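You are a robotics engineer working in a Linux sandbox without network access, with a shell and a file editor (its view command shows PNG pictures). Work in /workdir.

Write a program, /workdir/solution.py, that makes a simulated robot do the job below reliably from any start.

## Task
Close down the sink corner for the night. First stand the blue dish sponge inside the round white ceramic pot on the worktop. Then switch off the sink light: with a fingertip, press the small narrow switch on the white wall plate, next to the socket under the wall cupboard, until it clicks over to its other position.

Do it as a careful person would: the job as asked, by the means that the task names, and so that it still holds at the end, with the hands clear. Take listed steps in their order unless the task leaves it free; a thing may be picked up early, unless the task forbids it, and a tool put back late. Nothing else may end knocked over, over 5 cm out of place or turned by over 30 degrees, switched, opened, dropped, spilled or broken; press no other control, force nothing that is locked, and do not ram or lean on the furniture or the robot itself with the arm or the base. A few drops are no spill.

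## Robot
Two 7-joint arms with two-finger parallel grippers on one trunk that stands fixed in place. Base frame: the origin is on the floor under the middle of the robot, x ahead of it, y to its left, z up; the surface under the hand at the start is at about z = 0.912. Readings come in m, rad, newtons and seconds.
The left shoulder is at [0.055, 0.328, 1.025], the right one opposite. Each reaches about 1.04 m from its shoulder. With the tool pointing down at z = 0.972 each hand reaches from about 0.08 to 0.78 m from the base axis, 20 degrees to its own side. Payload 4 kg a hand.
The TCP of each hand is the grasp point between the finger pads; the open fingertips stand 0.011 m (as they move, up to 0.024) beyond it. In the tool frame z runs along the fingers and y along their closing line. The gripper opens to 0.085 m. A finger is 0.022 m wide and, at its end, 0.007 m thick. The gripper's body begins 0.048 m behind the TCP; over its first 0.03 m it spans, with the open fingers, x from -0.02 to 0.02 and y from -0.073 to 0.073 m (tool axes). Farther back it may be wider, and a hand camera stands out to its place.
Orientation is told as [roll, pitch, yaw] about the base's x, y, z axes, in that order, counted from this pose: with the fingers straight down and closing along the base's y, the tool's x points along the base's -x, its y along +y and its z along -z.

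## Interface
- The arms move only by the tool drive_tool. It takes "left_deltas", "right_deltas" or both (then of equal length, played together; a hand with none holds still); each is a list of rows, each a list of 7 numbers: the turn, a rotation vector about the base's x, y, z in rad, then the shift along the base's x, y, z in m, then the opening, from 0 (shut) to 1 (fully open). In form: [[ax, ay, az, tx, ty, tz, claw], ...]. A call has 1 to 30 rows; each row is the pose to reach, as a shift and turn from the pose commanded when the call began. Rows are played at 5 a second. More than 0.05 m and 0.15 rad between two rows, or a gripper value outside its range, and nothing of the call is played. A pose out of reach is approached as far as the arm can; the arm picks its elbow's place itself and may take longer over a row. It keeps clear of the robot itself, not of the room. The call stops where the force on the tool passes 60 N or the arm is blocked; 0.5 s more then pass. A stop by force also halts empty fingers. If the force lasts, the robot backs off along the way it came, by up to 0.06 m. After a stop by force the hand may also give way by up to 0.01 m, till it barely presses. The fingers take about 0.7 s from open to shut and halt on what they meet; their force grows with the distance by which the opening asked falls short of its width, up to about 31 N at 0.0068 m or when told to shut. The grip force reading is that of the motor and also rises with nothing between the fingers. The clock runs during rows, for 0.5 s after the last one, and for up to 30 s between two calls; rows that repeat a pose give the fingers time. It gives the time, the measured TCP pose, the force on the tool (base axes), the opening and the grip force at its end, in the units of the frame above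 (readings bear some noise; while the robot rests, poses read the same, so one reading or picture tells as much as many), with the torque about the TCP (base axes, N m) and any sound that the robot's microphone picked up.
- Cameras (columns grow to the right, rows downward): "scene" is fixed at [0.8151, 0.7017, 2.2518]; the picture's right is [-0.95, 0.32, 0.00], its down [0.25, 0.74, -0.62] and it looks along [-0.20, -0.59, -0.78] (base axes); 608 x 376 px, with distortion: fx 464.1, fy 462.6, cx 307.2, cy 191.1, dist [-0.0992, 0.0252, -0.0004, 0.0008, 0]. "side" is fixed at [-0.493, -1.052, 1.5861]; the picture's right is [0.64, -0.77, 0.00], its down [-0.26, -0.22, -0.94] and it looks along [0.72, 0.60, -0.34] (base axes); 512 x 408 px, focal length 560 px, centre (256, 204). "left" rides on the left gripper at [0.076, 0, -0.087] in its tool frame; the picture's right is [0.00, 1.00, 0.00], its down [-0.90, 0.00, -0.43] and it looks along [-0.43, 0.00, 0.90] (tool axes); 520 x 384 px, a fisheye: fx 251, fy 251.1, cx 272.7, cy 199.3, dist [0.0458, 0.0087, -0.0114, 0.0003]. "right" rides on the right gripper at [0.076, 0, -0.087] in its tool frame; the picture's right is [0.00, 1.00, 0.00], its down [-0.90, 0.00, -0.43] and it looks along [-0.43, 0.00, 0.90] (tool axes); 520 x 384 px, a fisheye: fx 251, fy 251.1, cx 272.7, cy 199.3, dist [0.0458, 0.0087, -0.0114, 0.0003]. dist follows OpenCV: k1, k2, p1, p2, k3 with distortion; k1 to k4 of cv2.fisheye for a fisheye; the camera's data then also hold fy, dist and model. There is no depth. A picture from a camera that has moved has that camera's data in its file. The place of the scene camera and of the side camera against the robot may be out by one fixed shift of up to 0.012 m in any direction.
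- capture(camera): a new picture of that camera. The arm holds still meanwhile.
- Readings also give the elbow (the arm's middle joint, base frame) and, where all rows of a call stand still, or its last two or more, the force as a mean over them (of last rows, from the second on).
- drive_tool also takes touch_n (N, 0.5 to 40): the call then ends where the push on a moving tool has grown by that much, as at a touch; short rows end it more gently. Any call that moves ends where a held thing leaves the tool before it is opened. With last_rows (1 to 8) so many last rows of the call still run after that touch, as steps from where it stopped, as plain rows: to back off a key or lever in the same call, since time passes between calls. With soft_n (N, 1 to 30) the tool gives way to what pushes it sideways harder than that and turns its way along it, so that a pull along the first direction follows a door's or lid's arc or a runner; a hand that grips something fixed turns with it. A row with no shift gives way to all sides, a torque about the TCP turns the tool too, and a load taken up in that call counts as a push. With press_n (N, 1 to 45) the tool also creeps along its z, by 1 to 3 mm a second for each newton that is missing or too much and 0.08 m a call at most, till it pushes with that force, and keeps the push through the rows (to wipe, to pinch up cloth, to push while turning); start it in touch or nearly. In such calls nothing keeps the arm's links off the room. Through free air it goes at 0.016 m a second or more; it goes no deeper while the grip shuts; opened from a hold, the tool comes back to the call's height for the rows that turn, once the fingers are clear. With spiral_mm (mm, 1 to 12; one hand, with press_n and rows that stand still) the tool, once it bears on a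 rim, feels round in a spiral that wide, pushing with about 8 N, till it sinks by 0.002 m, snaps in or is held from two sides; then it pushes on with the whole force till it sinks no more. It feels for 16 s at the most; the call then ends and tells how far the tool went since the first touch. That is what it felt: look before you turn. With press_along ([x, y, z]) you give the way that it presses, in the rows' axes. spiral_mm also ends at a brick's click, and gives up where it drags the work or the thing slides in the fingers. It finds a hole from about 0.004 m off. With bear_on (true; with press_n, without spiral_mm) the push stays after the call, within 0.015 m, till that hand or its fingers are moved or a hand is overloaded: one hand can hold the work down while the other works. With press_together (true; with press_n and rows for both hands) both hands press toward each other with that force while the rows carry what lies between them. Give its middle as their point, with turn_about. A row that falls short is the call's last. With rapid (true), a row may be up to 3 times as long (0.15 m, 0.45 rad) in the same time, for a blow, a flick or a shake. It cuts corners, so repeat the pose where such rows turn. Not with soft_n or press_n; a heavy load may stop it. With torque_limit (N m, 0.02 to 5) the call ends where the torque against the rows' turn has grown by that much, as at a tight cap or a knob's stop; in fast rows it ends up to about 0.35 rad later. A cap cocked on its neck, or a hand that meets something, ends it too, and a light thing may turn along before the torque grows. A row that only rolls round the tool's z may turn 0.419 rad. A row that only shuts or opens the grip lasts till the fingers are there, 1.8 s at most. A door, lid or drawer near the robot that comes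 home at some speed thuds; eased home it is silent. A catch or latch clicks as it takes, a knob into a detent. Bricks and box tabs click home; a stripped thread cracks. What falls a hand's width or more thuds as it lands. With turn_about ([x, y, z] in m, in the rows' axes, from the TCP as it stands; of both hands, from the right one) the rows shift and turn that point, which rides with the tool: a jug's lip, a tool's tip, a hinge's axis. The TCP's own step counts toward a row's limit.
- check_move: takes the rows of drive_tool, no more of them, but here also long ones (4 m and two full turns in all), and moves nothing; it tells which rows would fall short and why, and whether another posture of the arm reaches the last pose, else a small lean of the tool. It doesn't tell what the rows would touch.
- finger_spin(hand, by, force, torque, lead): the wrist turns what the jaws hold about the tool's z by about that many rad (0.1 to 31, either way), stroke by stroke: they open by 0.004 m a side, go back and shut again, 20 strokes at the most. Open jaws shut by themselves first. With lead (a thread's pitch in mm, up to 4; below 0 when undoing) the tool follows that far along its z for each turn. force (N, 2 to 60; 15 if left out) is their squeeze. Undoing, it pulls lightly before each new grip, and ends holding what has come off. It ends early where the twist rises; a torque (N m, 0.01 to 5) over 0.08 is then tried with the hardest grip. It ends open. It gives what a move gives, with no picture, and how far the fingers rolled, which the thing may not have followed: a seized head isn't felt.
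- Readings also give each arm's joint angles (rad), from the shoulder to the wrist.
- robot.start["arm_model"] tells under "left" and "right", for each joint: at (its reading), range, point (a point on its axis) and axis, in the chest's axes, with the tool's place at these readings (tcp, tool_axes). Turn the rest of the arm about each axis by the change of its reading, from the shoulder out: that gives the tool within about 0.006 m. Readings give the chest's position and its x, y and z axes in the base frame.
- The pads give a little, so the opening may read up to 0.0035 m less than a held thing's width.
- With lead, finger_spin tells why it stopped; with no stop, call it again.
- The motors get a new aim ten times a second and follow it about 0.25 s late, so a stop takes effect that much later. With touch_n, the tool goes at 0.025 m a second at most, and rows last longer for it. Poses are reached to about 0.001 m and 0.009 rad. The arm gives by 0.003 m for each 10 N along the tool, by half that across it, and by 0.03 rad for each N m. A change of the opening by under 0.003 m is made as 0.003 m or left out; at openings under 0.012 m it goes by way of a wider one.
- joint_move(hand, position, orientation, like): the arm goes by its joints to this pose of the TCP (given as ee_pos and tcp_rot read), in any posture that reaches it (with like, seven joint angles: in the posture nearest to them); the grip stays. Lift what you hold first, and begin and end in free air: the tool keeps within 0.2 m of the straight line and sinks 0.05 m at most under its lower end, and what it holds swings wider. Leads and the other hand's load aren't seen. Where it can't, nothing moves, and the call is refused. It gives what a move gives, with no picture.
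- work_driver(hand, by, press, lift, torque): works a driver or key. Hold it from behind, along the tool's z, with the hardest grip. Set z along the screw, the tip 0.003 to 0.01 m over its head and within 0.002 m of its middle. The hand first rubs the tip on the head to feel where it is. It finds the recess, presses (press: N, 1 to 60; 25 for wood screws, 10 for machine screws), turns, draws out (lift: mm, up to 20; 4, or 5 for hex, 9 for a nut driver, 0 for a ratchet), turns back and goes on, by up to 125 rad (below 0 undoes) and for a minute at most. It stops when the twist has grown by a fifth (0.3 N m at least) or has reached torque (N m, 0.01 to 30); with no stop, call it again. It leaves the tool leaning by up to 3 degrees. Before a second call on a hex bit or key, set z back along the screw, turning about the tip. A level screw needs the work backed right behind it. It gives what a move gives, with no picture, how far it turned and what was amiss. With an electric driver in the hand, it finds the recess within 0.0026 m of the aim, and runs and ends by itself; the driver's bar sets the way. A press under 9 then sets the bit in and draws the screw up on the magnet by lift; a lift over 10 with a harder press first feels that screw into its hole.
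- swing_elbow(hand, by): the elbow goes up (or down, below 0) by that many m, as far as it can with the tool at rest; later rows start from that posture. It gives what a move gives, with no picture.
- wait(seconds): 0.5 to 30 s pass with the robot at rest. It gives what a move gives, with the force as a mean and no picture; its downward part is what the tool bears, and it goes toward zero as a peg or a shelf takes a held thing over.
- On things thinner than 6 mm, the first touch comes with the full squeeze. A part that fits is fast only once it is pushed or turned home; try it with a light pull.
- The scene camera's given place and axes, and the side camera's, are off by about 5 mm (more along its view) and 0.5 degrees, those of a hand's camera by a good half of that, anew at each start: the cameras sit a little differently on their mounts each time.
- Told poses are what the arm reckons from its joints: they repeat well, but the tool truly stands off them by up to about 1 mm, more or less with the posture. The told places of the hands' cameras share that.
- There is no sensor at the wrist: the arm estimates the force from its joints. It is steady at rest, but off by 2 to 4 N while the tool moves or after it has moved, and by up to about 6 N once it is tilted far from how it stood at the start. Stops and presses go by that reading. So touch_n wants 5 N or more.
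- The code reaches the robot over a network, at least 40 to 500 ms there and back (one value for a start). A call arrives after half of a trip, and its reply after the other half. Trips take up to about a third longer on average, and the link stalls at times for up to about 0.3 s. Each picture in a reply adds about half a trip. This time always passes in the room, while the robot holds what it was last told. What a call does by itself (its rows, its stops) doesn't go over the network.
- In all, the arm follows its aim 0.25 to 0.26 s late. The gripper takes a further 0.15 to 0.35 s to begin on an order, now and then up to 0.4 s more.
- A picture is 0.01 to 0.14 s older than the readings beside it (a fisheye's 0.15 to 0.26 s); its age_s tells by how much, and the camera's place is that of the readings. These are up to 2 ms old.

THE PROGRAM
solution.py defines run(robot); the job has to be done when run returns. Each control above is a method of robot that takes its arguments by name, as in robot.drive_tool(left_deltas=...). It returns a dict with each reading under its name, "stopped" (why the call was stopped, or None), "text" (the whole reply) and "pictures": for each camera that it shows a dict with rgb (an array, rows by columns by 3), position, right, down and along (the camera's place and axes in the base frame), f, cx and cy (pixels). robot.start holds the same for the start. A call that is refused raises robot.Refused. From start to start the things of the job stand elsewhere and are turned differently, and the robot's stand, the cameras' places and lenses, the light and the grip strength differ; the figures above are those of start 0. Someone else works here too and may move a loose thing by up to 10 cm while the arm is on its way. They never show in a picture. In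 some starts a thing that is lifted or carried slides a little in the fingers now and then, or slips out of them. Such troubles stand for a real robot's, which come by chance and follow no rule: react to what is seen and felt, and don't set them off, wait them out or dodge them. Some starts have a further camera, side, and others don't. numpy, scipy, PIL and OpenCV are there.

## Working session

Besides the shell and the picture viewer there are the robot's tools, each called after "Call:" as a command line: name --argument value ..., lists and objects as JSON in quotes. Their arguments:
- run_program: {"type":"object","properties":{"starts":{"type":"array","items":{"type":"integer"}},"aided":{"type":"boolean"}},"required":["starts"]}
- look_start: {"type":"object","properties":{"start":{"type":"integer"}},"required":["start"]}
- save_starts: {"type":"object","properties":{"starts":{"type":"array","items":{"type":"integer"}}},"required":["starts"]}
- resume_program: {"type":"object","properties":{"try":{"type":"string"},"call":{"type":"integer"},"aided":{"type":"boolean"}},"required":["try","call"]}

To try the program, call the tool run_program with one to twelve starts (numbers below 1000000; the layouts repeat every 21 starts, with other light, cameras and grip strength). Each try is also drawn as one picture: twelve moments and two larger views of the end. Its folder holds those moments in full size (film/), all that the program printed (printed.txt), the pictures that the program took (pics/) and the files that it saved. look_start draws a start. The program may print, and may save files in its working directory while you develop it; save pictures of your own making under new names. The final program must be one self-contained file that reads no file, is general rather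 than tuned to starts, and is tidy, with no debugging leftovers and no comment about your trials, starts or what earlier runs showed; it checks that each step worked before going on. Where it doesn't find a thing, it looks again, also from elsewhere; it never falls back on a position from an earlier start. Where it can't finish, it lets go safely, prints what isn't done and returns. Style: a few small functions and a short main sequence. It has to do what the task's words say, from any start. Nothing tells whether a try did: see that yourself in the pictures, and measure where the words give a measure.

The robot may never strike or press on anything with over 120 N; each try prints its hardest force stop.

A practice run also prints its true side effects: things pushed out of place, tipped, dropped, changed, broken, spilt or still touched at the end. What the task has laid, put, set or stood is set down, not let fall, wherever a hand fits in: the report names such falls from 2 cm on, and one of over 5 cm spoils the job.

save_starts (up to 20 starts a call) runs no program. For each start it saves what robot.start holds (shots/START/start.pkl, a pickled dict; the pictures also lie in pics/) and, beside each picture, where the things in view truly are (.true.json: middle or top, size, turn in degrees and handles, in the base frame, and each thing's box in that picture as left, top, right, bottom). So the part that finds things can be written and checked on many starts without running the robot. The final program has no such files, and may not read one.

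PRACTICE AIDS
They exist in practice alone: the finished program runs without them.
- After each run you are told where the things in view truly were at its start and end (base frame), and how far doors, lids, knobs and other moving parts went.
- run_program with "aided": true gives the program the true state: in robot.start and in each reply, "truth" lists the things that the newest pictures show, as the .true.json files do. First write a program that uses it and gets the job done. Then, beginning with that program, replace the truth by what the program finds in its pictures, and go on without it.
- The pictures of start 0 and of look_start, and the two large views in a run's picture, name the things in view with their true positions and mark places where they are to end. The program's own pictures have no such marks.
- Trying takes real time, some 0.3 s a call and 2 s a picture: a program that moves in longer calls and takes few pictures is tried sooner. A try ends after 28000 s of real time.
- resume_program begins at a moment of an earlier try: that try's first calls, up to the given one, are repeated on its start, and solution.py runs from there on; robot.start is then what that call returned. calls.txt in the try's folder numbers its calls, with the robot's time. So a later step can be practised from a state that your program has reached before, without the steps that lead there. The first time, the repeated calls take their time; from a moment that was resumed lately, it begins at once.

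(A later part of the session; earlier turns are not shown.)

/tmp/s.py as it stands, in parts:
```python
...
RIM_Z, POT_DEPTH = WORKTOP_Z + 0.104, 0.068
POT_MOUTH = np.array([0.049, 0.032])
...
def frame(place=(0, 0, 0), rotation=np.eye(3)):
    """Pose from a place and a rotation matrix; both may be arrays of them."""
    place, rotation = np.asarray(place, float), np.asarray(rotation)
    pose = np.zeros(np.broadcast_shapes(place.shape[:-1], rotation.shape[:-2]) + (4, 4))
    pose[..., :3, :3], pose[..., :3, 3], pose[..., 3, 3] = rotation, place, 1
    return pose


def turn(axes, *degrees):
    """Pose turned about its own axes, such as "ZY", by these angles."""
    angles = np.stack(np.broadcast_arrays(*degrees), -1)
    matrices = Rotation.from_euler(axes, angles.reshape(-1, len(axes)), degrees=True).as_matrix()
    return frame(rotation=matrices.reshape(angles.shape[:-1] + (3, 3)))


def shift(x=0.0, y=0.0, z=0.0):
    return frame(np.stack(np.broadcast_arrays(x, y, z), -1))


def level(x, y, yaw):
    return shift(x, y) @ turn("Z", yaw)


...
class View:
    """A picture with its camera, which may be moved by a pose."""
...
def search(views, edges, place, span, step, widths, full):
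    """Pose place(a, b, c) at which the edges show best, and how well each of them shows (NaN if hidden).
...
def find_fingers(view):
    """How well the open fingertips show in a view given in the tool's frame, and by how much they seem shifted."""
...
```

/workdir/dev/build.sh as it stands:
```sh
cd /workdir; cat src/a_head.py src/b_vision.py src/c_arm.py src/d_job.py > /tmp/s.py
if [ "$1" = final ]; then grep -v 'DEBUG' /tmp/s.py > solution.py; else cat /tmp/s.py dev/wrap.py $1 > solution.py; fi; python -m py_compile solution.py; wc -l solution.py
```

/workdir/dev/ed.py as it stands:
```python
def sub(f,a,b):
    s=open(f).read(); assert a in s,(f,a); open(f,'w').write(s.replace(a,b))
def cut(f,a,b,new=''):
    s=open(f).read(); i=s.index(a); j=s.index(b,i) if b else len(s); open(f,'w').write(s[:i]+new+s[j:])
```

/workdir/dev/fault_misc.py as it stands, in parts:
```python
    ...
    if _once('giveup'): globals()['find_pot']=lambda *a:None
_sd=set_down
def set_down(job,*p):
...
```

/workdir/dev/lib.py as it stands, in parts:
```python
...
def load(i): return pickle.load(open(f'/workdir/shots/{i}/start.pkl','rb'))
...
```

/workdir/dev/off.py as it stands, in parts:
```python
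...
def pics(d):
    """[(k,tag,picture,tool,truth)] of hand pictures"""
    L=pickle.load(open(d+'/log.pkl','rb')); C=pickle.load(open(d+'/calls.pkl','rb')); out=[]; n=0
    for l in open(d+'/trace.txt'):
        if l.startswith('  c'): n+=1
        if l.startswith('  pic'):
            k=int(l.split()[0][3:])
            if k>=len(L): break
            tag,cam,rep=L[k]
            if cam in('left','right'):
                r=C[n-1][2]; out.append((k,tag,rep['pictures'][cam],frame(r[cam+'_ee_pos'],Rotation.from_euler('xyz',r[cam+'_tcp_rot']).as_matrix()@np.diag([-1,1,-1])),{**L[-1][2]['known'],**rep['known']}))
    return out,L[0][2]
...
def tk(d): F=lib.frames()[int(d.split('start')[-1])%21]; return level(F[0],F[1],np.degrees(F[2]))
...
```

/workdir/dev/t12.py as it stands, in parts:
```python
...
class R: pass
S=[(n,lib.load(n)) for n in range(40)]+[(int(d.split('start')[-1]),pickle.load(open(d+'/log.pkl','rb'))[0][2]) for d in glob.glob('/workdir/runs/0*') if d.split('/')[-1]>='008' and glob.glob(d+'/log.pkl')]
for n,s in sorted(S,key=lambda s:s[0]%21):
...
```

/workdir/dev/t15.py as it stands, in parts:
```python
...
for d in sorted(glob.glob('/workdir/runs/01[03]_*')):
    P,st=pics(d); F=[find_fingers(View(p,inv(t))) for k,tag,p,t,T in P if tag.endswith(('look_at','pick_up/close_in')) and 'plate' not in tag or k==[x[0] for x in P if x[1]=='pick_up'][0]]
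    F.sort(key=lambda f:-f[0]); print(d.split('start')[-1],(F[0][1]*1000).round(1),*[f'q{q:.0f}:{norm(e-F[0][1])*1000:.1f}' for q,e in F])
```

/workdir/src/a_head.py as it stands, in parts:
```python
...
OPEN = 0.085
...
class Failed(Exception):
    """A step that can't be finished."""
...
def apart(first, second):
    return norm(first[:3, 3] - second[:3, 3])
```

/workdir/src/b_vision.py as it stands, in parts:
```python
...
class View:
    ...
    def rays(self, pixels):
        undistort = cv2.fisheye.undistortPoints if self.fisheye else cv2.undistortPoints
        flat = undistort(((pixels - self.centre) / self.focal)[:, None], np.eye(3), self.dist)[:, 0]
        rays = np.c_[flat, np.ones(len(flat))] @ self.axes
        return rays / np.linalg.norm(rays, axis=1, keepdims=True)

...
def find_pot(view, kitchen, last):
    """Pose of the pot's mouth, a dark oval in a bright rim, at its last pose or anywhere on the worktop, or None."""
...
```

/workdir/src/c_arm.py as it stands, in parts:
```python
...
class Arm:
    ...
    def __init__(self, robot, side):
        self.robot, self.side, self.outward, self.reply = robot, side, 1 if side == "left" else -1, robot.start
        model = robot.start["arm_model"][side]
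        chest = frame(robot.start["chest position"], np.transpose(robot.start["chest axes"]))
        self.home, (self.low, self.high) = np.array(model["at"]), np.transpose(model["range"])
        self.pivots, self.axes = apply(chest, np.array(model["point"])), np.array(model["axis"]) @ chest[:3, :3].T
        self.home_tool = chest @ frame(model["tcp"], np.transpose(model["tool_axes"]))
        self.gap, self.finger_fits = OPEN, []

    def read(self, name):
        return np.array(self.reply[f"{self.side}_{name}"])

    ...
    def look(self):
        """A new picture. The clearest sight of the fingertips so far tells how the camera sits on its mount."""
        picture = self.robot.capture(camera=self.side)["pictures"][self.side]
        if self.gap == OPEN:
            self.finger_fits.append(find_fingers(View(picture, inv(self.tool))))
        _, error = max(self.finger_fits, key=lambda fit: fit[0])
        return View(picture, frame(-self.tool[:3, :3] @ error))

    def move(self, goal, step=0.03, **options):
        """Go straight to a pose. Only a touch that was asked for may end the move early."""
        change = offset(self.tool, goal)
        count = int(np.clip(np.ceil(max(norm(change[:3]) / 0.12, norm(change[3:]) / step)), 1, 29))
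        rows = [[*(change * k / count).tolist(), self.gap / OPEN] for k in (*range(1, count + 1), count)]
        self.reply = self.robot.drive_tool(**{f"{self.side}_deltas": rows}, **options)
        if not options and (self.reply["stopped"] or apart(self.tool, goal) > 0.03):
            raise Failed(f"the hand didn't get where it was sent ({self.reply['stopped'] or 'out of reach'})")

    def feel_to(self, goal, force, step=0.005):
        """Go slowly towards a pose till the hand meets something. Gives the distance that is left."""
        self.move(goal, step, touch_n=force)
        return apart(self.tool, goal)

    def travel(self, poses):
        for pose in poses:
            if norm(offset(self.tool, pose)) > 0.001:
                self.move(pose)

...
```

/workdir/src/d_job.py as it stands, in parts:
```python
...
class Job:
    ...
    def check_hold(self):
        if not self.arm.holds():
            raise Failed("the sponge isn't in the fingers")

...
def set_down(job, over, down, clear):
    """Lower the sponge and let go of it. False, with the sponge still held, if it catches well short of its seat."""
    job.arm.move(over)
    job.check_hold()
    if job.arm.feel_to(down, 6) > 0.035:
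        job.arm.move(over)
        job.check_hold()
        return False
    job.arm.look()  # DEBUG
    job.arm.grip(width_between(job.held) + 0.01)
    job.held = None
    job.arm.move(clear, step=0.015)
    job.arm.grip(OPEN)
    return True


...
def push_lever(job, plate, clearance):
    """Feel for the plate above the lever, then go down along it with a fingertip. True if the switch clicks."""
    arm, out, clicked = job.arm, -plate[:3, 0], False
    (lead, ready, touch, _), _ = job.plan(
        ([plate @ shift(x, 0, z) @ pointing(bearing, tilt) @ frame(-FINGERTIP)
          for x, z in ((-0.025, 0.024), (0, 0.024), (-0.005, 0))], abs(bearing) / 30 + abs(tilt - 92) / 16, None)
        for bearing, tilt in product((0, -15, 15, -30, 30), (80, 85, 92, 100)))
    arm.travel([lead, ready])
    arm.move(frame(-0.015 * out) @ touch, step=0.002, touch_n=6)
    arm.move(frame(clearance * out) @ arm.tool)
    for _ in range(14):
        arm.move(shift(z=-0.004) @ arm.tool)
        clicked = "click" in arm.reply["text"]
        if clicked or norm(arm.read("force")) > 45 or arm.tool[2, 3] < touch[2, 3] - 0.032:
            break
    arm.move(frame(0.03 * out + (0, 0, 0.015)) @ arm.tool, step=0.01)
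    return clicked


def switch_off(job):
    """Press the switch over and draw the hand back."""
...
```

View /workdir/dev/log.png

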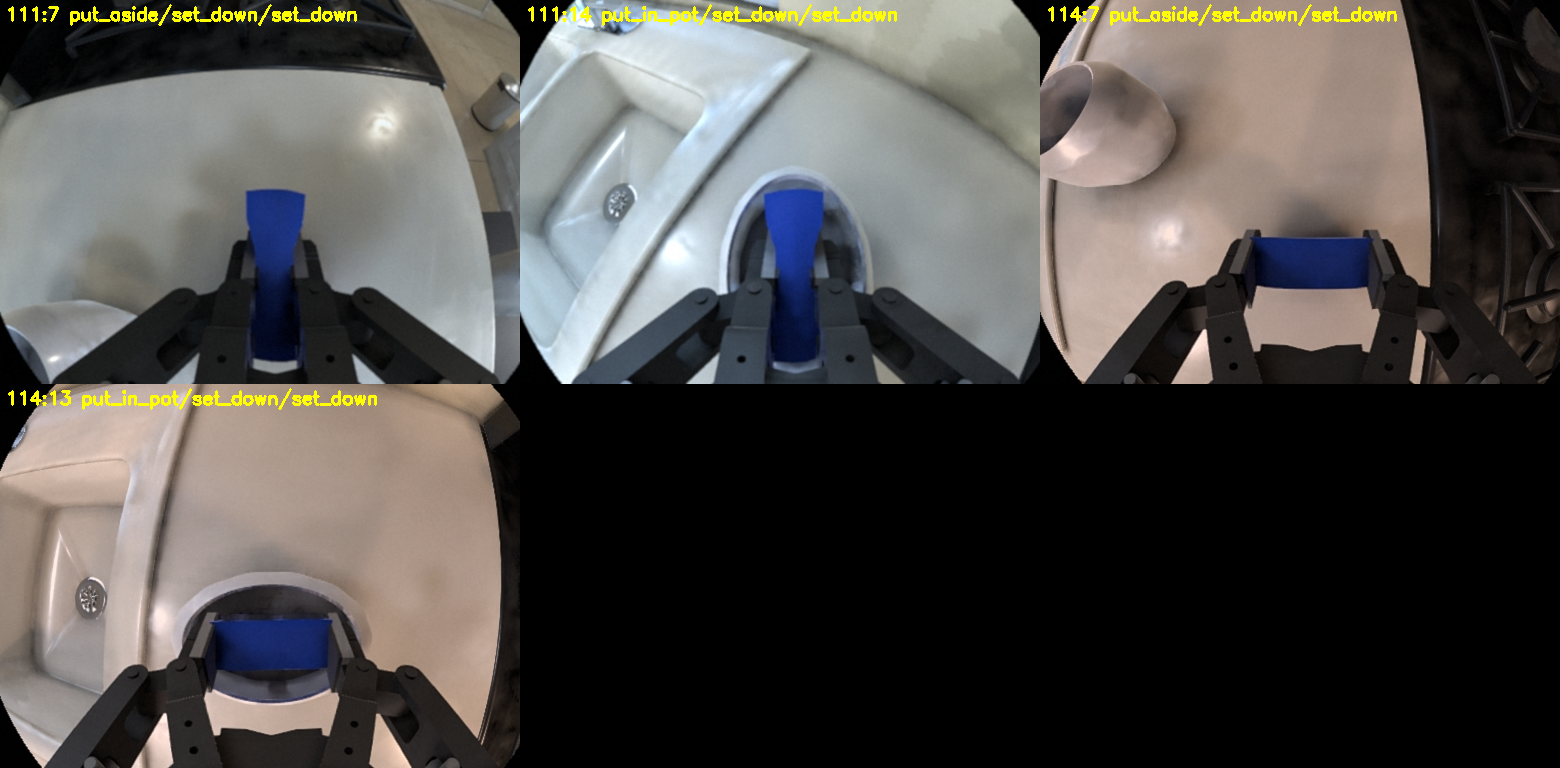

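```bash
cd /workdir/dev && cat > t16.py <<'E'
from off import *
import re
ring = turn("Z", np.arange(0, 360, 10))[:, :3, 0]
edges = np.c_[ring * np.append(POT_MOUTH, 0), -ring]
res=[]
for d in sorted(glob.glob('/workdir/runs/0*')):
    if d.split('/')[-1]<'009' or not glob.glob(d+'/log.pkl'): continue
    P,st=pics(d); K=tk(d); e=max((find_fingers(View(p,inv(t))) for k,tag,p,t,T in P[:7] if tag.endswith(('look_at','pick_up/close_in')) and 'plate' not in tag),key=lambda f:f[0])[1]
    for k,tag,p,t,T in P:
        if tag.endswith('set_down') or (tag.endswith('pick_up') and k==[x[0] for x in P if x[1].endswith('pick_up')][-1]):
            v=View(p,frame(-t[:3,:3]@e)); best=None
            for a in (0,90):
                around=shift(t[0,3],t[1,3],RIM_Z)@turn('Z',a+np.degrees(np.arctan2(t[1,1],t[0,1])))
                pot,shown=search([v],edges,lambda x,y,yaw: around@level(x,y,yaw),(0.005,0.005,0),(0.005,0.005,15),(0.004,0.003,0.002),0.15)
                sc=(np.nansum(shown),ndimage.uniform_filter1d(np.nan_to_num(shown,nan=1),6,mode='wrap').min()+np.nanmean(shown))
                if best is None or sc[0]>best[0]: best=sc
            res.append(('pot' in tag,round(float(best[0]),1),round(float(best[1]),1),d.split('/')[-1].replace('_start',':'),k,round(np.degrees(np.arccos(-t[2,2])))))
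pos=sorted(r[1:] for r in res if r[0]); neg=sorted(r[1:] for r in res if not r[0])
print(len(pos),pos[:10],np.median([p[0] for p in pos])); print(len(neg),neg[-10:],np.median([p[0] for p in neg]))
E
python t16.py; python - <<'E'
import pickle
C=pickle.load(open('/workdir/runs/013_start105/calls.pkl','rb'))
for n,kw,r in C:
    if 'click' in r['text']: print([k for k in r if not k.startswith(('left','right'))],[l for l in r['text'].split('\n') if 'click' in l], {k:v for k,v in r.items() if k!='text' and 'click' in str(v)})
E
```

```text
52 [(12.2, 0.5, '013:110', 11, 63), (12.4, 0.4, '009:75', 7, 63), (12.8, 0.4, '014:116', 12, 63), (13.0, 0.5, '012:54', 12, 55), (13.7, 0.4, '010:260770', 7, 63), (13.8, 0.5, '010:3331', 7, 63), (13.9, 0.5, '011:84', 11, 72), (14.6, 0.5, '009:76', 7, 63), (14.8, 0.5, '011:90', 13, 55), (14.8, 0.8, '013:112', 10, 63)] 19.950000000000003
63 [(12.4, 0.5, '012:93', 5, 45), (12.7, 0.5, '012:90', 11, 45), (12.8, 0.3, '010:37009', 5, 63), (13.0, 0.0, '013:114', 5, 30), (13.2, 0.4, '013:106', 5, 45), (13.8, 0.1, '014:114', 7, 30), (13.9, 0.6, '009:64', 5, 45), (14.1, 0.5, '014:114', 11, 30), (14.1, 0.7, '014:106', 10, 45), (14.9, 0.6, '010:2017', 5, 45)] 8.9
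['stopped', 'text', 'time_s', 'chest position', 'chest axes', 'heard'] ['heard: click'] {'heard': 'click'}/workdir/dev/t16.py:15: RuntimeWarning: Mean of empty slice
  sc=(np.nansum(shown),ndimage.uniform_filter1d(np.nan_to_num(shown,nan=1),6,mode='wrap').min()+np.nanmean(shown))
```

```bash
cd /workdir && python - <<'E'
import sys; sys.path.insert(0,'dev')
from ed import *
a,b,c,d='src/a_head.py','src/b_vision.py','src/c_arm.py','src/d_job.py'
sub(d,'''    job.arm.move(over)
    job.check_hold()
    if job.arm.feel_to(down, 6) > 0.035:''','''    job.arm.move(over)
    job.check_hold()
    pot = find_pot(job.arm.look(), job.kitchen, job.pot)
    if pot is not None and apart(pot, job.pot) > 0.025:
        raise Failed("the pot has been moved")
    if job.arm.feel_to(down, 6) > 0.035:''')
sub(d,'''        clicked = "click" in arm.reply["text"]
        if clicked or''','''        if "click" in arm.heard or''')
sub(d,"arm, out, clicked = job.arm, -plate[:3, 0], False","arm, out = job.arm, -plate[:3, 0]")
sub(d,'''    arm.travel([lead, ready])
''','''    arm.travel([lead, ready])
    arm.heard = ""
''')
sub(d,"    return clicked\n\n\ndef switch_off",'''    return "click" in arm.heard\n\n\ndef switch_off''')
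sub(c,"self.gap, self.finger_fits = OPEN, []",'self.gap, self.finger_fits, self.heard = OPEN, [], ""')
sub(c,'''rows}, **options)
''','''rows}, **options)
        self.heard += self.reply.get("heard") or ""
''')
sub(b,"np.linalg.norm(rays","norm(rays")
s=open(a).read().rstrip('\n')+'\n\n\n'; open(a,'w').write(s)
s=open(b).read().lstrip('\n'); open(b,'w').write(s)
import pickle,glob,collections
print(collections.Counter(repr(r.get('heard')) for f in glob.glob('runs/01*/calls.pkl') for n,kw,r in pickle.load(open(f,'rb'))))
E
bash dev/build.sh
```

```text
Counter({'None': 1578, "'click'": 42, "'thud'": 10, "'thud, thud'": 1})
788 solution.py
```

Call:
run_program --starts '[117,118,119,120,121,122,123,124,125,131]'

```text
start 117: the program ran to its end; ended at 103 s after 44 calls; force stops 0; side effects: none; picture: runs/015_start117/film.png
truly, at the start (base frame, m): dish sponge middle [0.49, -0.313, 0.958]; sink light switch middle [0.863, -0.35, 1.197], turned to 25.0 degrees (shut -25.0, open 25.0); faucet spout middle [0.629, 0.348, 1.171], turned to 0.0 degrees (shut -10.0, open 85.0); sponge pot middle [0.587, -0.51, 0.964], turned 23.0 degrees; top kitchen drawer middle [0.439, -0.413, 0.764], slid to 0.0 (shut 0.0, open 0.36); left tip-out tray middle [0.228, 0.474, 0.774], turned to -0.0 degrees (shut 0.0, open 42.0); faucet lever middle [0.754, 0.213, 0.996], turned to 0.0 degrees (shut 0.0, open 50.0); dish soap bottle middle [0.758, 0.482, 1.03], turned -88.0 degrees
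truly, at the end (base frame, m): dish sponge middle [0.587, -0.507, 0.994]; sink light switch middle [0.863, -0.35, 1.188], turned to -25.0 degrees (shut -25.0, open 25.0); sponge pot middle [0.587, -0.51, 0.964], turned 23.0 degrees; paper towel roll middle [0.394, 0.788, 1.051], turned -88.0 degrees; left tip-out tray middle [0.228, 0.474, 0.774], turned to -0.0 degrees (shut 0.0, open 42.0); kettle lid middle [0.666, -0.786, 1.083], turned -80.0 degrees; stove kettle middle [0.663, -0.772, 1.058], turned -80.0 degrees
truly, parts that move: sink light switch turns from -25 (shut) to 25 (open) degrees: 25 at the start, -25 to 25 on the way, -25 at the end; faucet spout turns from -10 (shut) to 85 (open) degrees: 0 at the start, 0 to 0 on the way, 0 at the end; top kitchen drawer slides from 0 (shut) to 360 (open) mm: 0 at the start, 0 to 0 on the way, 0 at the end; left tip-out tray turns from 0 (shut) to 42 (open) degrees: -0 at the start, -0 to -0 on the way, -0 at the end; faucet lever turns from 0 (shut) to 50 (open) degrees: 0 at the start, 0 to 0 on the way, 0 at the end
Done: the sponge stands in the pot and the switch has clicked over.

start 118: the program ran to its end; ended at 98 s after 48 calls; force stops 0; side effects: none; picture: runs/015_start118/film.png
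truly, at the start (base frame, m): dish sponge middle [0.585, -0.172, 0.958]; sink light switch middle [1.041, -0.079, 1.197], turned to 25.0 degrees (shut -25.0, open 25.0); burner grate middle [0.568, -0.488, 0.931], turned -88.0 degrees; front left burner knob middle [0.409, -0.469, 0.832], turned to 0.0 degrees (shut 0.0, open 160.0); right tip-out tray middle [0.428, 0.27, 0.774], turned to -0.0 degrees (shut 0.0, open 42.0); rear left burner knob middle [0.412, -0.564, 0.832], turned to 0.0 degrees (shut 0.0, open 160.0)
truly, at the end (base frame, m): dish sponge middle [0.966, -0.116, 0.994]; sink light switch middle [1.041, -0.079, 1.188], turned to -25.0 degrees (shut -25.0, open 25.0); sponge pot middle [0.964, -0.117, 0.964], turned -139.0 degrees; kettle lid middle [0.841, -0.513, 1.083], turned -80.0 degrees; stove kettle middle [0.839, -0.499, 1.058], turned -80.0 degrees
truly, parts that move: sink light switch turns from -25 (shut) to 25 (open) degrees: 25 at the start, -25 to 25 on the way, -25 at the end; front left burner knob turns from 0 (shut) to 160 (open) degrees: 0 at the start, 0 to 0 on the way, 0 at the end; right tip-out tray turns from 0 (shut) to 42 (open) degrees: -0 at the start, -0 to -0 on the way, -0 at the end; rear left burner knob turns from 0 (shut) to 160 (open) degrees: 0 at the start, 0 to 0 on the way, 0 at the end; oven knob turns from 0 (shut) to 270 (open) degrees: 0 at the start, 0 to 0 on the way, 0 at the end; top kitchen drawer slides from 0 (shut) to 360 (open) mm: 0 at the start, 0 to 0 on the way, 0 at the end; second kitchen drawer slides from 0 (shut) to 360 (open) mm: 0 at the start, 0 to 0 on the way, 0 at the end
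Done: the sponge stands in the pot and the switch has clicked over.

start 119: the program ran to its end; ended at 100 s after 45 calls; force stops 0; side effects: none; picture: runs/015_start119/film.png
truly, at the start (base frame, m): dish sponge middle [0.327, -0.288, 0.958]; sponge pot top [0.743, -0.404, 0.948], turned 149.0 degrees; sink light switch middle [0.9, -0.259, 1.197], turned to 25.0 degrees (shut -25.0, open 25.0); faucet spout middle [0.614, 0.42, 1.171], turned to 0.0 degrees (shut -10.0, open 85.0); top kitchen drawer middle [0.483, -0.353, 0.764], slid to 0.0 (shut 0.0, open 0.36); faucet lever middle [0.749, 0.294, 0.996], turned to 0.0 degrees (shut 0.0, open 50.0); dish soap pump middle [0.723, 0.561, 1.17], slid to -0.0 (shut 0.0, open 0.016); sponge pot middle [0.743, -0.404, 0.964], turned 149.0 degrees; burner grate middle [0.463, -0.706, 0.931], turned -83.0 degrees; dish soap bottle middle [0.733, 0.563, 1.03], turned -83.0 degrees
truly, at the end (base frame, m): dish sponge middle [0.744, -0.403, 0.994]; sponge pot top [0.743, -0.404, 0.948], turned 149.0 degrees; sink light switch middle [0.9, -0.259, 1.188], turned to -25.0 degrees (shut -25.0, open 25.0); sponge pot middle [0.743, -0.404, 0.964], turned 149.0 degrees; paper towel roll middle [0.339, 0.839, 1.051], turned -83.0 degrees; kettle lid middle [0.738, -0.708, 1.083], turned -75.0 degrees; stove kettle middle [0.734, -0.694, 1.058], turned -75.0 degrees
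truly, parts that move: sink light switch turns from -25 (shut) to 25 (open) degrees: 25 at the start, -25 to 25 on the way, -25 at the end; faucet spout turns from -10 (shut) to 85 (open) degrees: 0 at the start, 0 to 0 on the way, 0 at the end; top kitchen drawer slides from 0 (shut) to 360 (open) mm: 0 at the start, 0 to 0 on the way, 0 at the end; faucet lever turns from 0 (shut) to 50 (open) degrees: 0 at the start, 0 to 0 on the way, 0 at the end; dish soap pump slides from 0 (shut) to 16 (open) mm: -0 at the start, -0 to -0 on the way, -0 at the end; front left burner knob turns from 0 (shut) to 160 (open) degrees: 0 at the start, 0 to 0 on the way, 0 at the end; rear left burner knob turns from 0 (shut) to 160 (open) degrees: 0 at the start, 0 to 0 on the way, 0 at the end; right tip-out tray turns from 0 (shut) to 42 (open) degrees: -0 at the start, -0 to -0 on the way, -0 at the end
Done: the sponge stands in the pot and the switch has clicked over.

start 120: the program ran to its end; ended at 97 s after 46 calls; force stops 0; side effects: none; picture: runs/015_start120/film.png
truly, at the start (base frame, m): dish sponge middle [0.595, -0.411, 0.958]; sink light switch middle [0.977, -0.411, 1.197], turned to 25.0 degrees (shut -25.0, open 25.0); sponge pot middle [0.444, -0.519, 0.964], turned -58.0 degrees; faucet spout middle [0.702, 0.273, 1.171], turned to 0.0 degrees (shut -10.0, open 85.0); left tip-out tray middle [0.294, 0.374, 0.774], turned to -0.0 degrees (shut 0.0, open 42.0); paper towel roll middle [0.415, 0.695, 1.051], turned -84.0 degrees; right tip-out tray middle [0.342, -0.103, 0.774], turned to -0.0 degrees (shut 0.0, open 42.0); top kitchen drawer middle [0.558, -0.498, 0.764], slid to 0.0 (shut 0.0, open 0.36); dish soap pump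 middle [0.813, 0.412, 1.17], slid to -0.0 (shut 0.0, open 0.016)
truly, at the end (base frame, m): dish sponge middle [0.445, -0.52, 0.994]; sink light switch middle [0.977, -0.411, 1.188], turned to -25.0 degrees (shut -25.0, open 25.0); faucet spout middle [0.702, 0.273, 1.171], turned to 0.0 degrees (shut -10.0, open 85.0); left tip-out tray middle [0.294, 0.374, 0.774], turned to -0.0 degrees (shut 0.0, open 42.0); paper towel roll middle [0.415, 0.695, 1.051], turned -84.0 degrees; kettle lid middle [0.806, -0.857, 1.083], turned -76.0 degrees; stove kettle middle [0.803, -0.843, 1.058], turned -76.0 degrees; dish soap pump middle [0.813, 0.412, 1.17], slid to -0.0 (shut 0.0, open 0.016)
truly, parts that move: sink light switch turns from -25 (shut) to 25 (open) degrees: 25 at the start, -25 to 25 on the way, -25 at the end; faucet spout turns from -10 (shut) to 85 (open) degrees: 0 at the start, 0 to 0 on the way, 0 at the end; left tip-out tray turns from 0 (shut) to 42 (open) degrees: -0 at the start, -0 to -0 on the way, -0 at the end; right tip-out tray turns from 0 (shut) to 42 (open) degrees: -0 at the start, -0 to -0 on the way, -0 at the end; top kitchen drawer slides from 0 (shut) to 360 (open) mm: 0 at the start, 0 to 0 on the way, 0 at the end; dish soap pump slides from 0 (shut) to 16 (open) mm: -0 at the start, -0 to -0 on the way, -0 at the end; front left burner knob turns from 0 (shut) to 160 (open) degrees: 0 at the start, 0 to 0 on the way, 0 at the end
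Done: the sponge stands in the pot and the switch has clicked over.

start 121: the program ran to its end; ended at 104 s after 45 calls; force stops 0; side effects: none; picture: runs/015_start121/film.png
truly, at the start (base frame, m): dish sponge middle [0.493, -0.045, 0.958]; sponge pot top [0.623, -0.101, 0.948], turned 168.0 degrees; sink light switch middle [0.884, -0.055, 1.197], turned to 25.0 degrees (shut -25.0, open 25.0); burner grate middle [0.409, -0.462, 0.931], turned -88.0 degrees; front left burner knob middle [0.25, -0.442, 0.832], turned to 0.0 degrees (shut 0.0, open 160.0); kettle lid middle [0.682, -0.488, 1.083], turned -80.0 degrees; stove kettle middle [0.679, -0.474, 1.058], turned -80.0 degrees; right tip-out tray middle [0.273, 0.297, 0.774], turned to -0.0 degrees (shut 0.0, open 42.0); rear left burner knob middle [0.252, -0.537, 0.832], turned to 0.0 degrees (shut 0.0, open 160.0); burner grate middle [0.679, -0.474, 0.931], turned -88.0 degrees; sponge pot middle [0.623, -0.101, 0.964], turned 168.0 degrees; faucet spout middle [0.659, 0.646, 1.171], turned to 0.0 degrees (shut -10.0, open 85.0); top kitchen drawer middle [0.46, -0.113, 0.764], slid to 0.0 (shut 0.0, open 0.36)
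truly, at the end (base frame, m): dish sponge middle [0.625, -0.1, 0.994]; sponge pot top [0.623, -0.101, 0.948], turned 168.0 degrees; sink light switch middle [0.884, -0.055, 1.188], turned to -25.0 degrees (shut -25.0, open 25.0); sponge pot middle [0.623, -0.101, 0.964], turned 168.0 degrees; kettle lid middle [0.682, -0.488, 1.083], turned -80.0 degrees; stove kettle middle [0.679, -0.474, 1.058], turned -80.0 degrees; burner grate middle [0.679, -0.474, 0.931], turned -88.0 degrees
truly, parts that move: sink light switch turns from -25 (shut) to 25 (open) degrees: 25 at the start, -25 to 25 on the way, -25 at the end; front left burner knob turns from 0 (shut) to 160 (open) degrees: 0 at the start, 0 to 0 on the way, 0 at the end; right tip-out tray turns from 0 (shut) to 42 (open) degrees: -0 at the start, -0 to -0 on the way, -0 at the end; rear left burner knob turns from 0 (shut) to 160 (open) degrees: 0 at the start, 0 to 0 on the way, 0 at the end; faucet spout turns from -10 (shut) to 85 (open) degrees: 0 at the start, 0 to 0 on the way, 0 at the end; top kitchen drawer slides from 0 (shut) to 360 (open) mm: 0 at the start, 0 to 0 on the way, 0 at the end; oven knob turns from 0 (shut) to 270 (open) degrees: 0 at the start, 0 to 0 on the way, 0 at the end; rear right burner knob turns from 0 (shut) to 160 (open) degrees: 0 at the start, 0 to 0 on the way, 0 at the end
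Done: the sponge stands in the pot and the switch has clicked over.

start 122: the program ran to its end; ended at 91 s after 43 calls; force stops 0; side effects: none; picture: runs/015_start122/film.png
truly, at the start (base frame, m): dish sponge middle [0.574, 0.047, 0.958]; sponge pot top [0.566, 0.219, 0.948], turned -167.0 degrees; sink light switch middle [0.97, 0.142, 1.197], turned to 25.0 degrees (shut -25.0, open 25.0); burner grate middle [0.482, -0.249, 0.931], turned -90.0 degrees; sponge pot middle [0.566, 0.219, 0.964], turned -167.0 degrees; rear left burner knob middle [0.323, -0.319, 0.832], turned to 0.0 degrees (shut 0.0, open 160.0); front left burner knob middle [0.323, -0.224, 0.832], turned to 0.0 degrees (shut 0.0, open 160.0); oven knob middle [0.322, -0.458, 0.832], turned to 0.0 degrees (shut 0.0, open 270.0); kettle lid middle [0.753, -0.285, 1.083], turned -82.0 degrees; burner grate middle [0.479, -0.669, 0.931], turned -90.0 degrees; stove kettle middle [0.751, -0.27, 1.058], turned -82.0 degrees; right tip-out tray middle [0.371, 0.514, 0.774], turned to -0.0 degrees (shut 0.0, open 42.0); rear right burner knob middle [0.321, -0.597, 0.832], turned to 0.0 degrees (shut 0.0, open 160.0); burner grate middle [0.751, -0.27, 0.931], turned -90.0 degrees
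truly, at the end (base frame, m): dish sponge middle [0.568, 0.218, 0.994]; sink light switch middle [0.97, 0.142, 1.188], turned to -25.0 degrees (shut -25.0, open 25.0); sponge pot middle [0.566, 0.219, 0.964], turned -167.0 degrees; rear right burner knob middle [0.321, -0.597, 0.832], turned to 0.0 degrees (shut 0.0, open 160.0); front right burner knob middle [0.321, -0.692, 0.832], turned to 0.0 degrees (shut 0.0, open 160.0); oven knob middle [0.322, -0.458, 0.832], turned to 0.0 degrees (shut 0.0, open 270.0); burner grate middle [0.479, -0.669, 0.931], turned -90.0 degrees; kettle lid middle [0.753, -0.285, 1.083], turned -82.0 degrees; stove kettle middle [0.751, -0.27, 1.058], turned -82.0 degrees
truly, parts that move: sink light switch turns from -25 (shut) to 25 (open) degrees: 25 at the start, -25 to 25 on the way, -25 at the end; rear left burner knob turns from 0 (shut) to 160 (open) degrees: 0 at the start, 0 to 0 on the way, 0 at the end; front left burner knob turns from 0 (shut) to 160 (open) degrees: 0 at the start, 0 to 0 on the way, 0 at the end; oven knob turns from 0 (shut) to 270 (open) degrees: 0 at the start, 0 to 0 on the way, 0 at the end; right tip-out tray turns from 0 (shut) to 42 (open) degrees: -0 at the start, -0 to -0 on the way, -0 at the end; rear right burner knob turns from 0 (shut) to 160 (open) degrees: 0 at the start, 0 to 0 on the way, 0 at the end; front right burner knob turns from 0 (shut) to 160 (open) degrees: 0 at the start, 0 to 0 on the way, 0 at the end; top kitchen drawer slides from 0 (shut) to 360 (open) mm: 0 at the start, 0 to 0 on the way, 0 at the end
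Done: the sponge stands in the pot and the switch has clicked over.

start 123: the program ran to its end; ended at 101 s after 46 calls; force stops 0; side effects: none; picture: runs/015_start123/film.png
truly, at the start (base frame, m): dish sponge middle [0.442, 0.011, 0.958]; sponge pot top [0.878, 0.109, 0.948], turned -68.0 degrees; sink light switch middle [1.007, 0.027, 1.197], turned to 25.0 degrees (shut -25.0, open 25.0); burner grate middle [0.51, -0.352, 0.931], turned -92.0 degrees; front left burner knob middle [0.352, -0.324, 0.832], turned to 0.0 degrees (shut 0.0, open 160.0); rear left burner knob middle [0.349, -0.419, 0.832], turned to 0.0 degrees (shut 0.0, open 160.0); right tip-out tray middle [0.416, 0.413, 0.774], turned to -0.0 degrees (shut 0.0, open 42.0); oven knob middle [0.345, -0.558, 0.832], turned to 0.0 degrees (shut 0.0, open 270.0); kettle lid middle [0.781, -0.394, 1.083], turned -84.0 degrees; stove kettle middle [0.779, -0.38, 1.058], turned -84.0 degrees; burner grate middle [0.779, -0.38, 0.931], turned -92.0 degrees
truly, at the end (base frame, m): dish sponge middle [0.879, 0.111, 0.994]; sink light switch middle [1.007, 0.027, 1.188], turned to -25.0 degrees (shut -25.0, open 25.0); sponge pot middle [0.878, 0.109, 0.964], turned -68.0 degrees; oven knob middle [0.345, -0.558, 0.832], turned to 0.0 degrees (shut 0.0, open 270.0); rear right burner knob middle [0.341, -0.697, 0.832], turned to 0.0 degrees (shut 0.0, open 160.0); front right burner knob middle [0.339, -0.792, 0.832], turned to 0.0 degrees (shut 0.0, open 160.0); rear left burner knob middle [0.349, -0.419, 0.832], turned to 0.0 degrees (shut 0.0, open 160.0); kettle lid middle [0.781, -0.394, 1.083], turned -84.0 degrees; stove kettle middle [0.779, -0.38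, 1.058], turned -84.0 degrees
truly, parts that move: sink light switch turns from -25 (shut) to 25 (open) degrees: 25 at the start, -25 to 25 on the way, -25 at the end; front left burner knob turns from 0 (shut) to 160 (open) degrees: 0 at the start, 0 to 0 on the way, 0 at the end; rear left burner knob turns from 0 (shut) to 160 (open) degrees: 0 at the start, 0 to 0 on the way, 0 at the end; right tip-out tray turns from 0 (shut) to 42 (open) degrees: -0 at the start, -0 to -0 on the way, -0 at the end; oven knob turns from 0 (shut) to 270 (open) degrees: 0 at the start, 0 to 0 on the way, 0 at the end; rear right burner knob turns from 0 (shut) to 160 (open) degrees: 0 at the start, 0 to 0 on the way, 0 at the end; front right burner knob turns from 0 (shut) to 160 (open) degrees: 0 at the start, 0 to 0 on the way, 0 at the end; top kitchen drawer slides from 0 (shut) to 360 (open) mm: 0 at the start, 0 to 0 on the way, 0 at the end
Done: the sponge stands in the pot and the switch has clicked over.

start 124: the program ran to its end; ended at 96 s after 46 calls; force stops 0; side effects: none; picture: runs/015_start124/film.png
truly, at the start (base frame, m): dish sponge middle [0.528, -0.034, 0.958]; sponge pot top [0.534, 0.242, 0.948], turned -26.0 degrees; sink light switch middle [1.0, 0.125, 1.197], turned to 25.0 degrees (shut -25.0, open 25.0); burner grate middle [0.516, -0.27, 0.931], turned -90.0 degrees; sponge pot middle [0.534, 0.242, 0.964], turned -26.0 degrees; rear left burner knob middle [0.358, -0.342, 0.832], turned to 0.0 degrees (shut 0.0, open 160.0); front left burner knob middle [0.357, -0.247, 0.832], turned to 0.0 degrees (shut 0.0, open 160.0); oven knob middle [0.358, -0.481, 0.832], turned to 0.0 degrees (shut 0.0, open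 270.0); right tip-out tray middle [0.397, 0.492, 0.774], turned to -0.0 degrees (shut 0.0, open 42.0); rear right burner knob middle [0.359, -0.62, 0.832], turned to 0.0 degrees (shut 0.0, open 160.0); kettle lid middle [0.788, -0.303, 1.083], turned -82.0 degrees; burner grate middle [0.518, -0.69, 0.931], turned -90.0 degrees; stove kettle middle [0.786, -0.289, 1.058], turned -82.0 degrees
truly, at the end (base frame, m): dish sponge middle [0.533, 0.242, 0.994]; sponge pot top [0.534, 0.242, 0.948], turned -26.0 degrees; sink light switch middle [1.0, 0.125, 1.188], turned to -25.0 degrees (shut -25.0, open 25.0); rear right burner knob middle [0.359, -0.62, 0.832], turned to 0.0 degrees (shut 0.0, open 160.0); sponge pot middle [0.534, 0.242, 0.964], turned -26.0 degrees; front right burner knob middle [0.359, -0.715, 0.832], turned to 0.0 degrees (shut 0.0, open 160.0); oven knob middle [0.358, -0.481, 0.832], turned to 0.0 degrees (shut 0.0, open 270.0); kettle lid middle [0.788, -0.303, 1.083], turned -82.0 degrees; stove kettle middle [0.786, -0.289, 1.058], turned -82.0 degrees
truly, parts that move: sink light switch turns from -25 (shut) to 25 (open) degrees: 25 at the start, -25 to 25 on the way, -25 at the end; rear left burner knob turns from 0 (shut) to 160 (open) degrees: 0 at the start, 0 to 0 on the way, 0 at the end; front left burner knob turns from 0 (shut) to 160 (open) degrees: 0 at the start, 0 to 0 on the way, 0 at the end; oven knob turns from 0 (shut) to 270 (open) degrees: 0 at the start, 0 to 0 on the way, 0 at the end; right tip-out tray turns from 0 (shut) to 42 (open) degrees: -0 at the start, -0 to -0 on the way, -0 at the end; rear right burner knob turns from 0 (shut) to 160 (open) degrees: 0 at the start, 0 to 0 on the way, 0 at the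 end; front right burner knob turns from 0 (shut) to 160 (open) degrees: 0 at the start, 0 to 0 on the way, 0 at the end; top kitchen drawer slides from 0 (shut) to 360 (open) mm: 0 at the start, 0 to 0 on the way, 0 at the end
Done: the sponge stands in the pot and the switch has clicked over.

start 125: the program ran to its end; ended at 92 s after 43 calls; force stops 0; side effects: none; picture: runs/015_start125/film.png
truly, at the start (base frame, m): dish sponge middle [0.276, -0.526, 0.958]; sponge pot top [0.693, -0.451, 0.948], turned 81.0 degrees; paper towel roll middle [0.438, 0.625, 1.051], turned -94.0 degrees; faucet spout middle [0.642, 0.161, 1.171], turned to 0.0 degrees (shut -10.0, open 85.0); left tip-out tray middle [0.257, 0.329, 0.774], turned to -0.0 degrees (shut 0.0, open 42.0); sponge pot middle [0.693, -0.451, 0.964], turned 81.0 degrees; dish soap pump middle [0.774, 0.28, 1.17], slid to -0.0 (shut 0.0, open 0.016); right tip-out tray middle [0.224, -0.149, 0.774], turned to -0.0 degrees (shut 0.0, open 42.0); dish soap bottle middle [0.785, 0.279, 1.03], turned -94.0 degrees; top kitchen drawer middle [0.371, -0.575, 0.764], slid to 0.0 (shut 0.0, open 0.36)
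truly, at the end (base frame, m): dish sponge middle [0.694, -0.452, 0.994]; sponge pot top [0.693, -0.451, 0.948], turned 81.0 degrees; sink light switch middle [0.798, -0.559, 1.188], turned to -25.0 degrees (shut -25.0, open 25.0); sponge pot middle [0.693, -0.451, 0.964], turned 81.0 degrees; paper towel roll middle [0.438, 0.625, 1.051], turned -94.0 degrees; faucet spout middle [0.642, 0.161, 1.171], turned to 0.0 degrees (shut -10.0, open 85.0); left tip-out tray middle [0.257, 0.329, 0.774], turned to -0.0 degrees (shut 0.0, open 42.0); dish soap pump middle [0.774, 0.28, 1.17], slid to -0.0 (shut 0.0, open 0.016); dish soap bottle middle [0.785, 0.279, 1.03], turned -94.0 degrees
truly, parts that move: faucet spout turns from -10 (shut) to 85 (open) degrees: 0 at the start, 0 to 0 on the way, 0 at the end; left tip-out tray turns from 0 (shut) to 42 (open) degrees: -0 at the start, -0 to -0 on the way, -0 at the end; dish soap pump slides from 0 (shut) to 16 (open) mm: -0 at the start, -0 to -0 on the way, -0 at the end; right tip-out tray turns from 0 (shut) to 42 (open) degrees: -0 at the start, -0 to -0 on the way, -0 at the end; top kitchen drawer slides from 0 (shut) to 360 (open) mm: 0 at the start, 0 to 0 on the way, 0 at the end; sink light switch turns from -25 (shut) to 25 (open) degrees: 25 at the start, -25 to 25 on the way, -25 at the end
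Done: the sponge stands in the pot and the switch has clicked over.

start 131: the program ran to its end; ended at 106 s after 45 calls; force stops 0; side effects: none; picture: runs/015_start131/film.png
truly, at the start (base frame, m): dish sponge middle [0.551, -0.111, 0.958]; sink light switch middle [1.023, 0.033, 1.197], turned to 25.0 degrees (shut -25.0, open 25.0); burner grate middle [0.549, -0.374, 0.931], turned -88.0 degrees; front left burner knob middle [0.39, -0.354, 0.832], turned to 0.0 degrees (shut 0.0, open 160.0); rear left burner knob middle [0.392, -0.449, 0.832], turned to 0.0 degrees (shut 0.0, open 160.0); right tip-out tray middle [0.412, 0.385, 0.774], turned to -0.0 degrees (shut 0.0, open 42.0); oven knob middle [0.396, -0.588, 0.832], turned to 0.0 degrees (shut 0.0, open 270.0)
truly, at the end (base frame, m): dish sponge middle [0.867, 0.108, 0.994]; sink light switch middle [1.023, 0.033, 1.188], turned to -25.0 degrees (shut -25.0, open 25.0); sponge pot middle [0.865, 0.107, 0.964], turned 16.0 degrees; oven knob middle [0.396, -0.588, 0.832], turned to 0.0 degrees (shut 0.0, open 270.0); rear right burner knob middle [0.4, -0.727, 0.832], turned to 0.0 degrees (shut 0.0, open 160.0)
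truly, parts that move: sink light switch turns from -25 (shut) to 25 (open) degrees: 25 at the start, -25 to 25 on the way, -25 at the end; front left burner knob turns from 0 (shut) to 160 (open) degrees: 0 at the start, 0 to 0 on the way, 0 at the end; rear left burner knob turns from 0 (shut) to 160 (open) degrees: 0 at the start, 0 to 0 on the way, 0 at the end; right tip-out tray turns from 0 (shut) to 42 (open) degrees: -0 at the start, -0 to -0 on the way, -0 at the end; oven knob turns from 0 (shut) to 270 (open) degrees: 0 at the start, 0 to 0 on the way, 0 at the end; rear right burner knob turns from 0 (shut) to 160 (open) degrees: 0 at the start, 0 to 0 on the way, 0 at the end; top kitchen drawer slides from 0 (shut) to 360 (open) mm: 0 at the start, 0 to 0 on the way, 0 at the end; second kitchen drawer slides from 0 (shut) to 360 (open) mm: 0 at the start, 0 to 0 on the way, 0 at the end
Done: the sponge stands in the pot and the switch has clicked over.
```

```bash
cd /workdir && ls && ls runs && grep -A1 "pic.*set_down" runs/015_*/trace.txt | grep find_pot | head -50
```

```text
__pycache__
dev
pics
runs
shots
solution.py
src
start0
002_start1
004_start12
005_start12
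006_start12
006_start6
007_start13
007_start7
007_start8
008_start42
008_start43
008_start44
008_start45
008_start46
008_start47
008_start48
008_start51
008_start52
008_start53
008_start54
008_start56
009_start57
009_start58
009_start59
009_start60
009_start61
009_start62
009_start64
009_start70
009_start71
009_start73
009_start75
009_start76
010_start1003
010_start15207
010_start159001
010_start2017
010_start260770
010_start26118
010_start3331
010_start37009
010_start4480
010_start471234
010_start48555
010_start982345
011_start84
011_start86
011_start88
011_start89
011_start90
011_start91
011_start93
011_start95
012_start54
012_start56
012_start59
012_start90
012_start91
012_start93
013_start105
013_start106
013_start107
013_start108
013_start109
013_start110
013_start111
013_start112
013_start113
013_start114
013_start115
013_start116
014_start106
014_start107
014_start108
014_start111
014_start114
014_start116
014_start62
014_start76
015_start117
015_start118
015_start119
015_start120
015_start121
015_start122
015_start123
015_start124
015_start125
015_start131
runs/015_start117/trace.txt-SEE find_pot err None 0.46/1.0
runs/015_start118/trace.txt-SEE find_pot err None 0.44/0.9
runs/015_start119/trace.txt-SEE find_pot err None 0.44/1.0
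runs/015_start120/trace.txt-SEE find_pot err None 0.38/1.0
runs/015_start121/trace.txt-SEE find_pot err None 0.46/1.0
runs/015_start122/trace.txt-SEE find_pot err None 0.44/1.0
runs/015_start123/trace.txt-SEE find_pot err [0.874 0.108 1.016] 1.19/0.7L
runs/015_start124/trace.txt-SEE find_pot err [0.535 0.239 1.016] 1.42/0.6L
runs/015_start125/trace.txt-SEE find_pot err [ 0.686 -0.449  1.016] 1.61/0.6L
runs/015_start131/trace.txt-SEE find_pot err None 0.48/1.0
```

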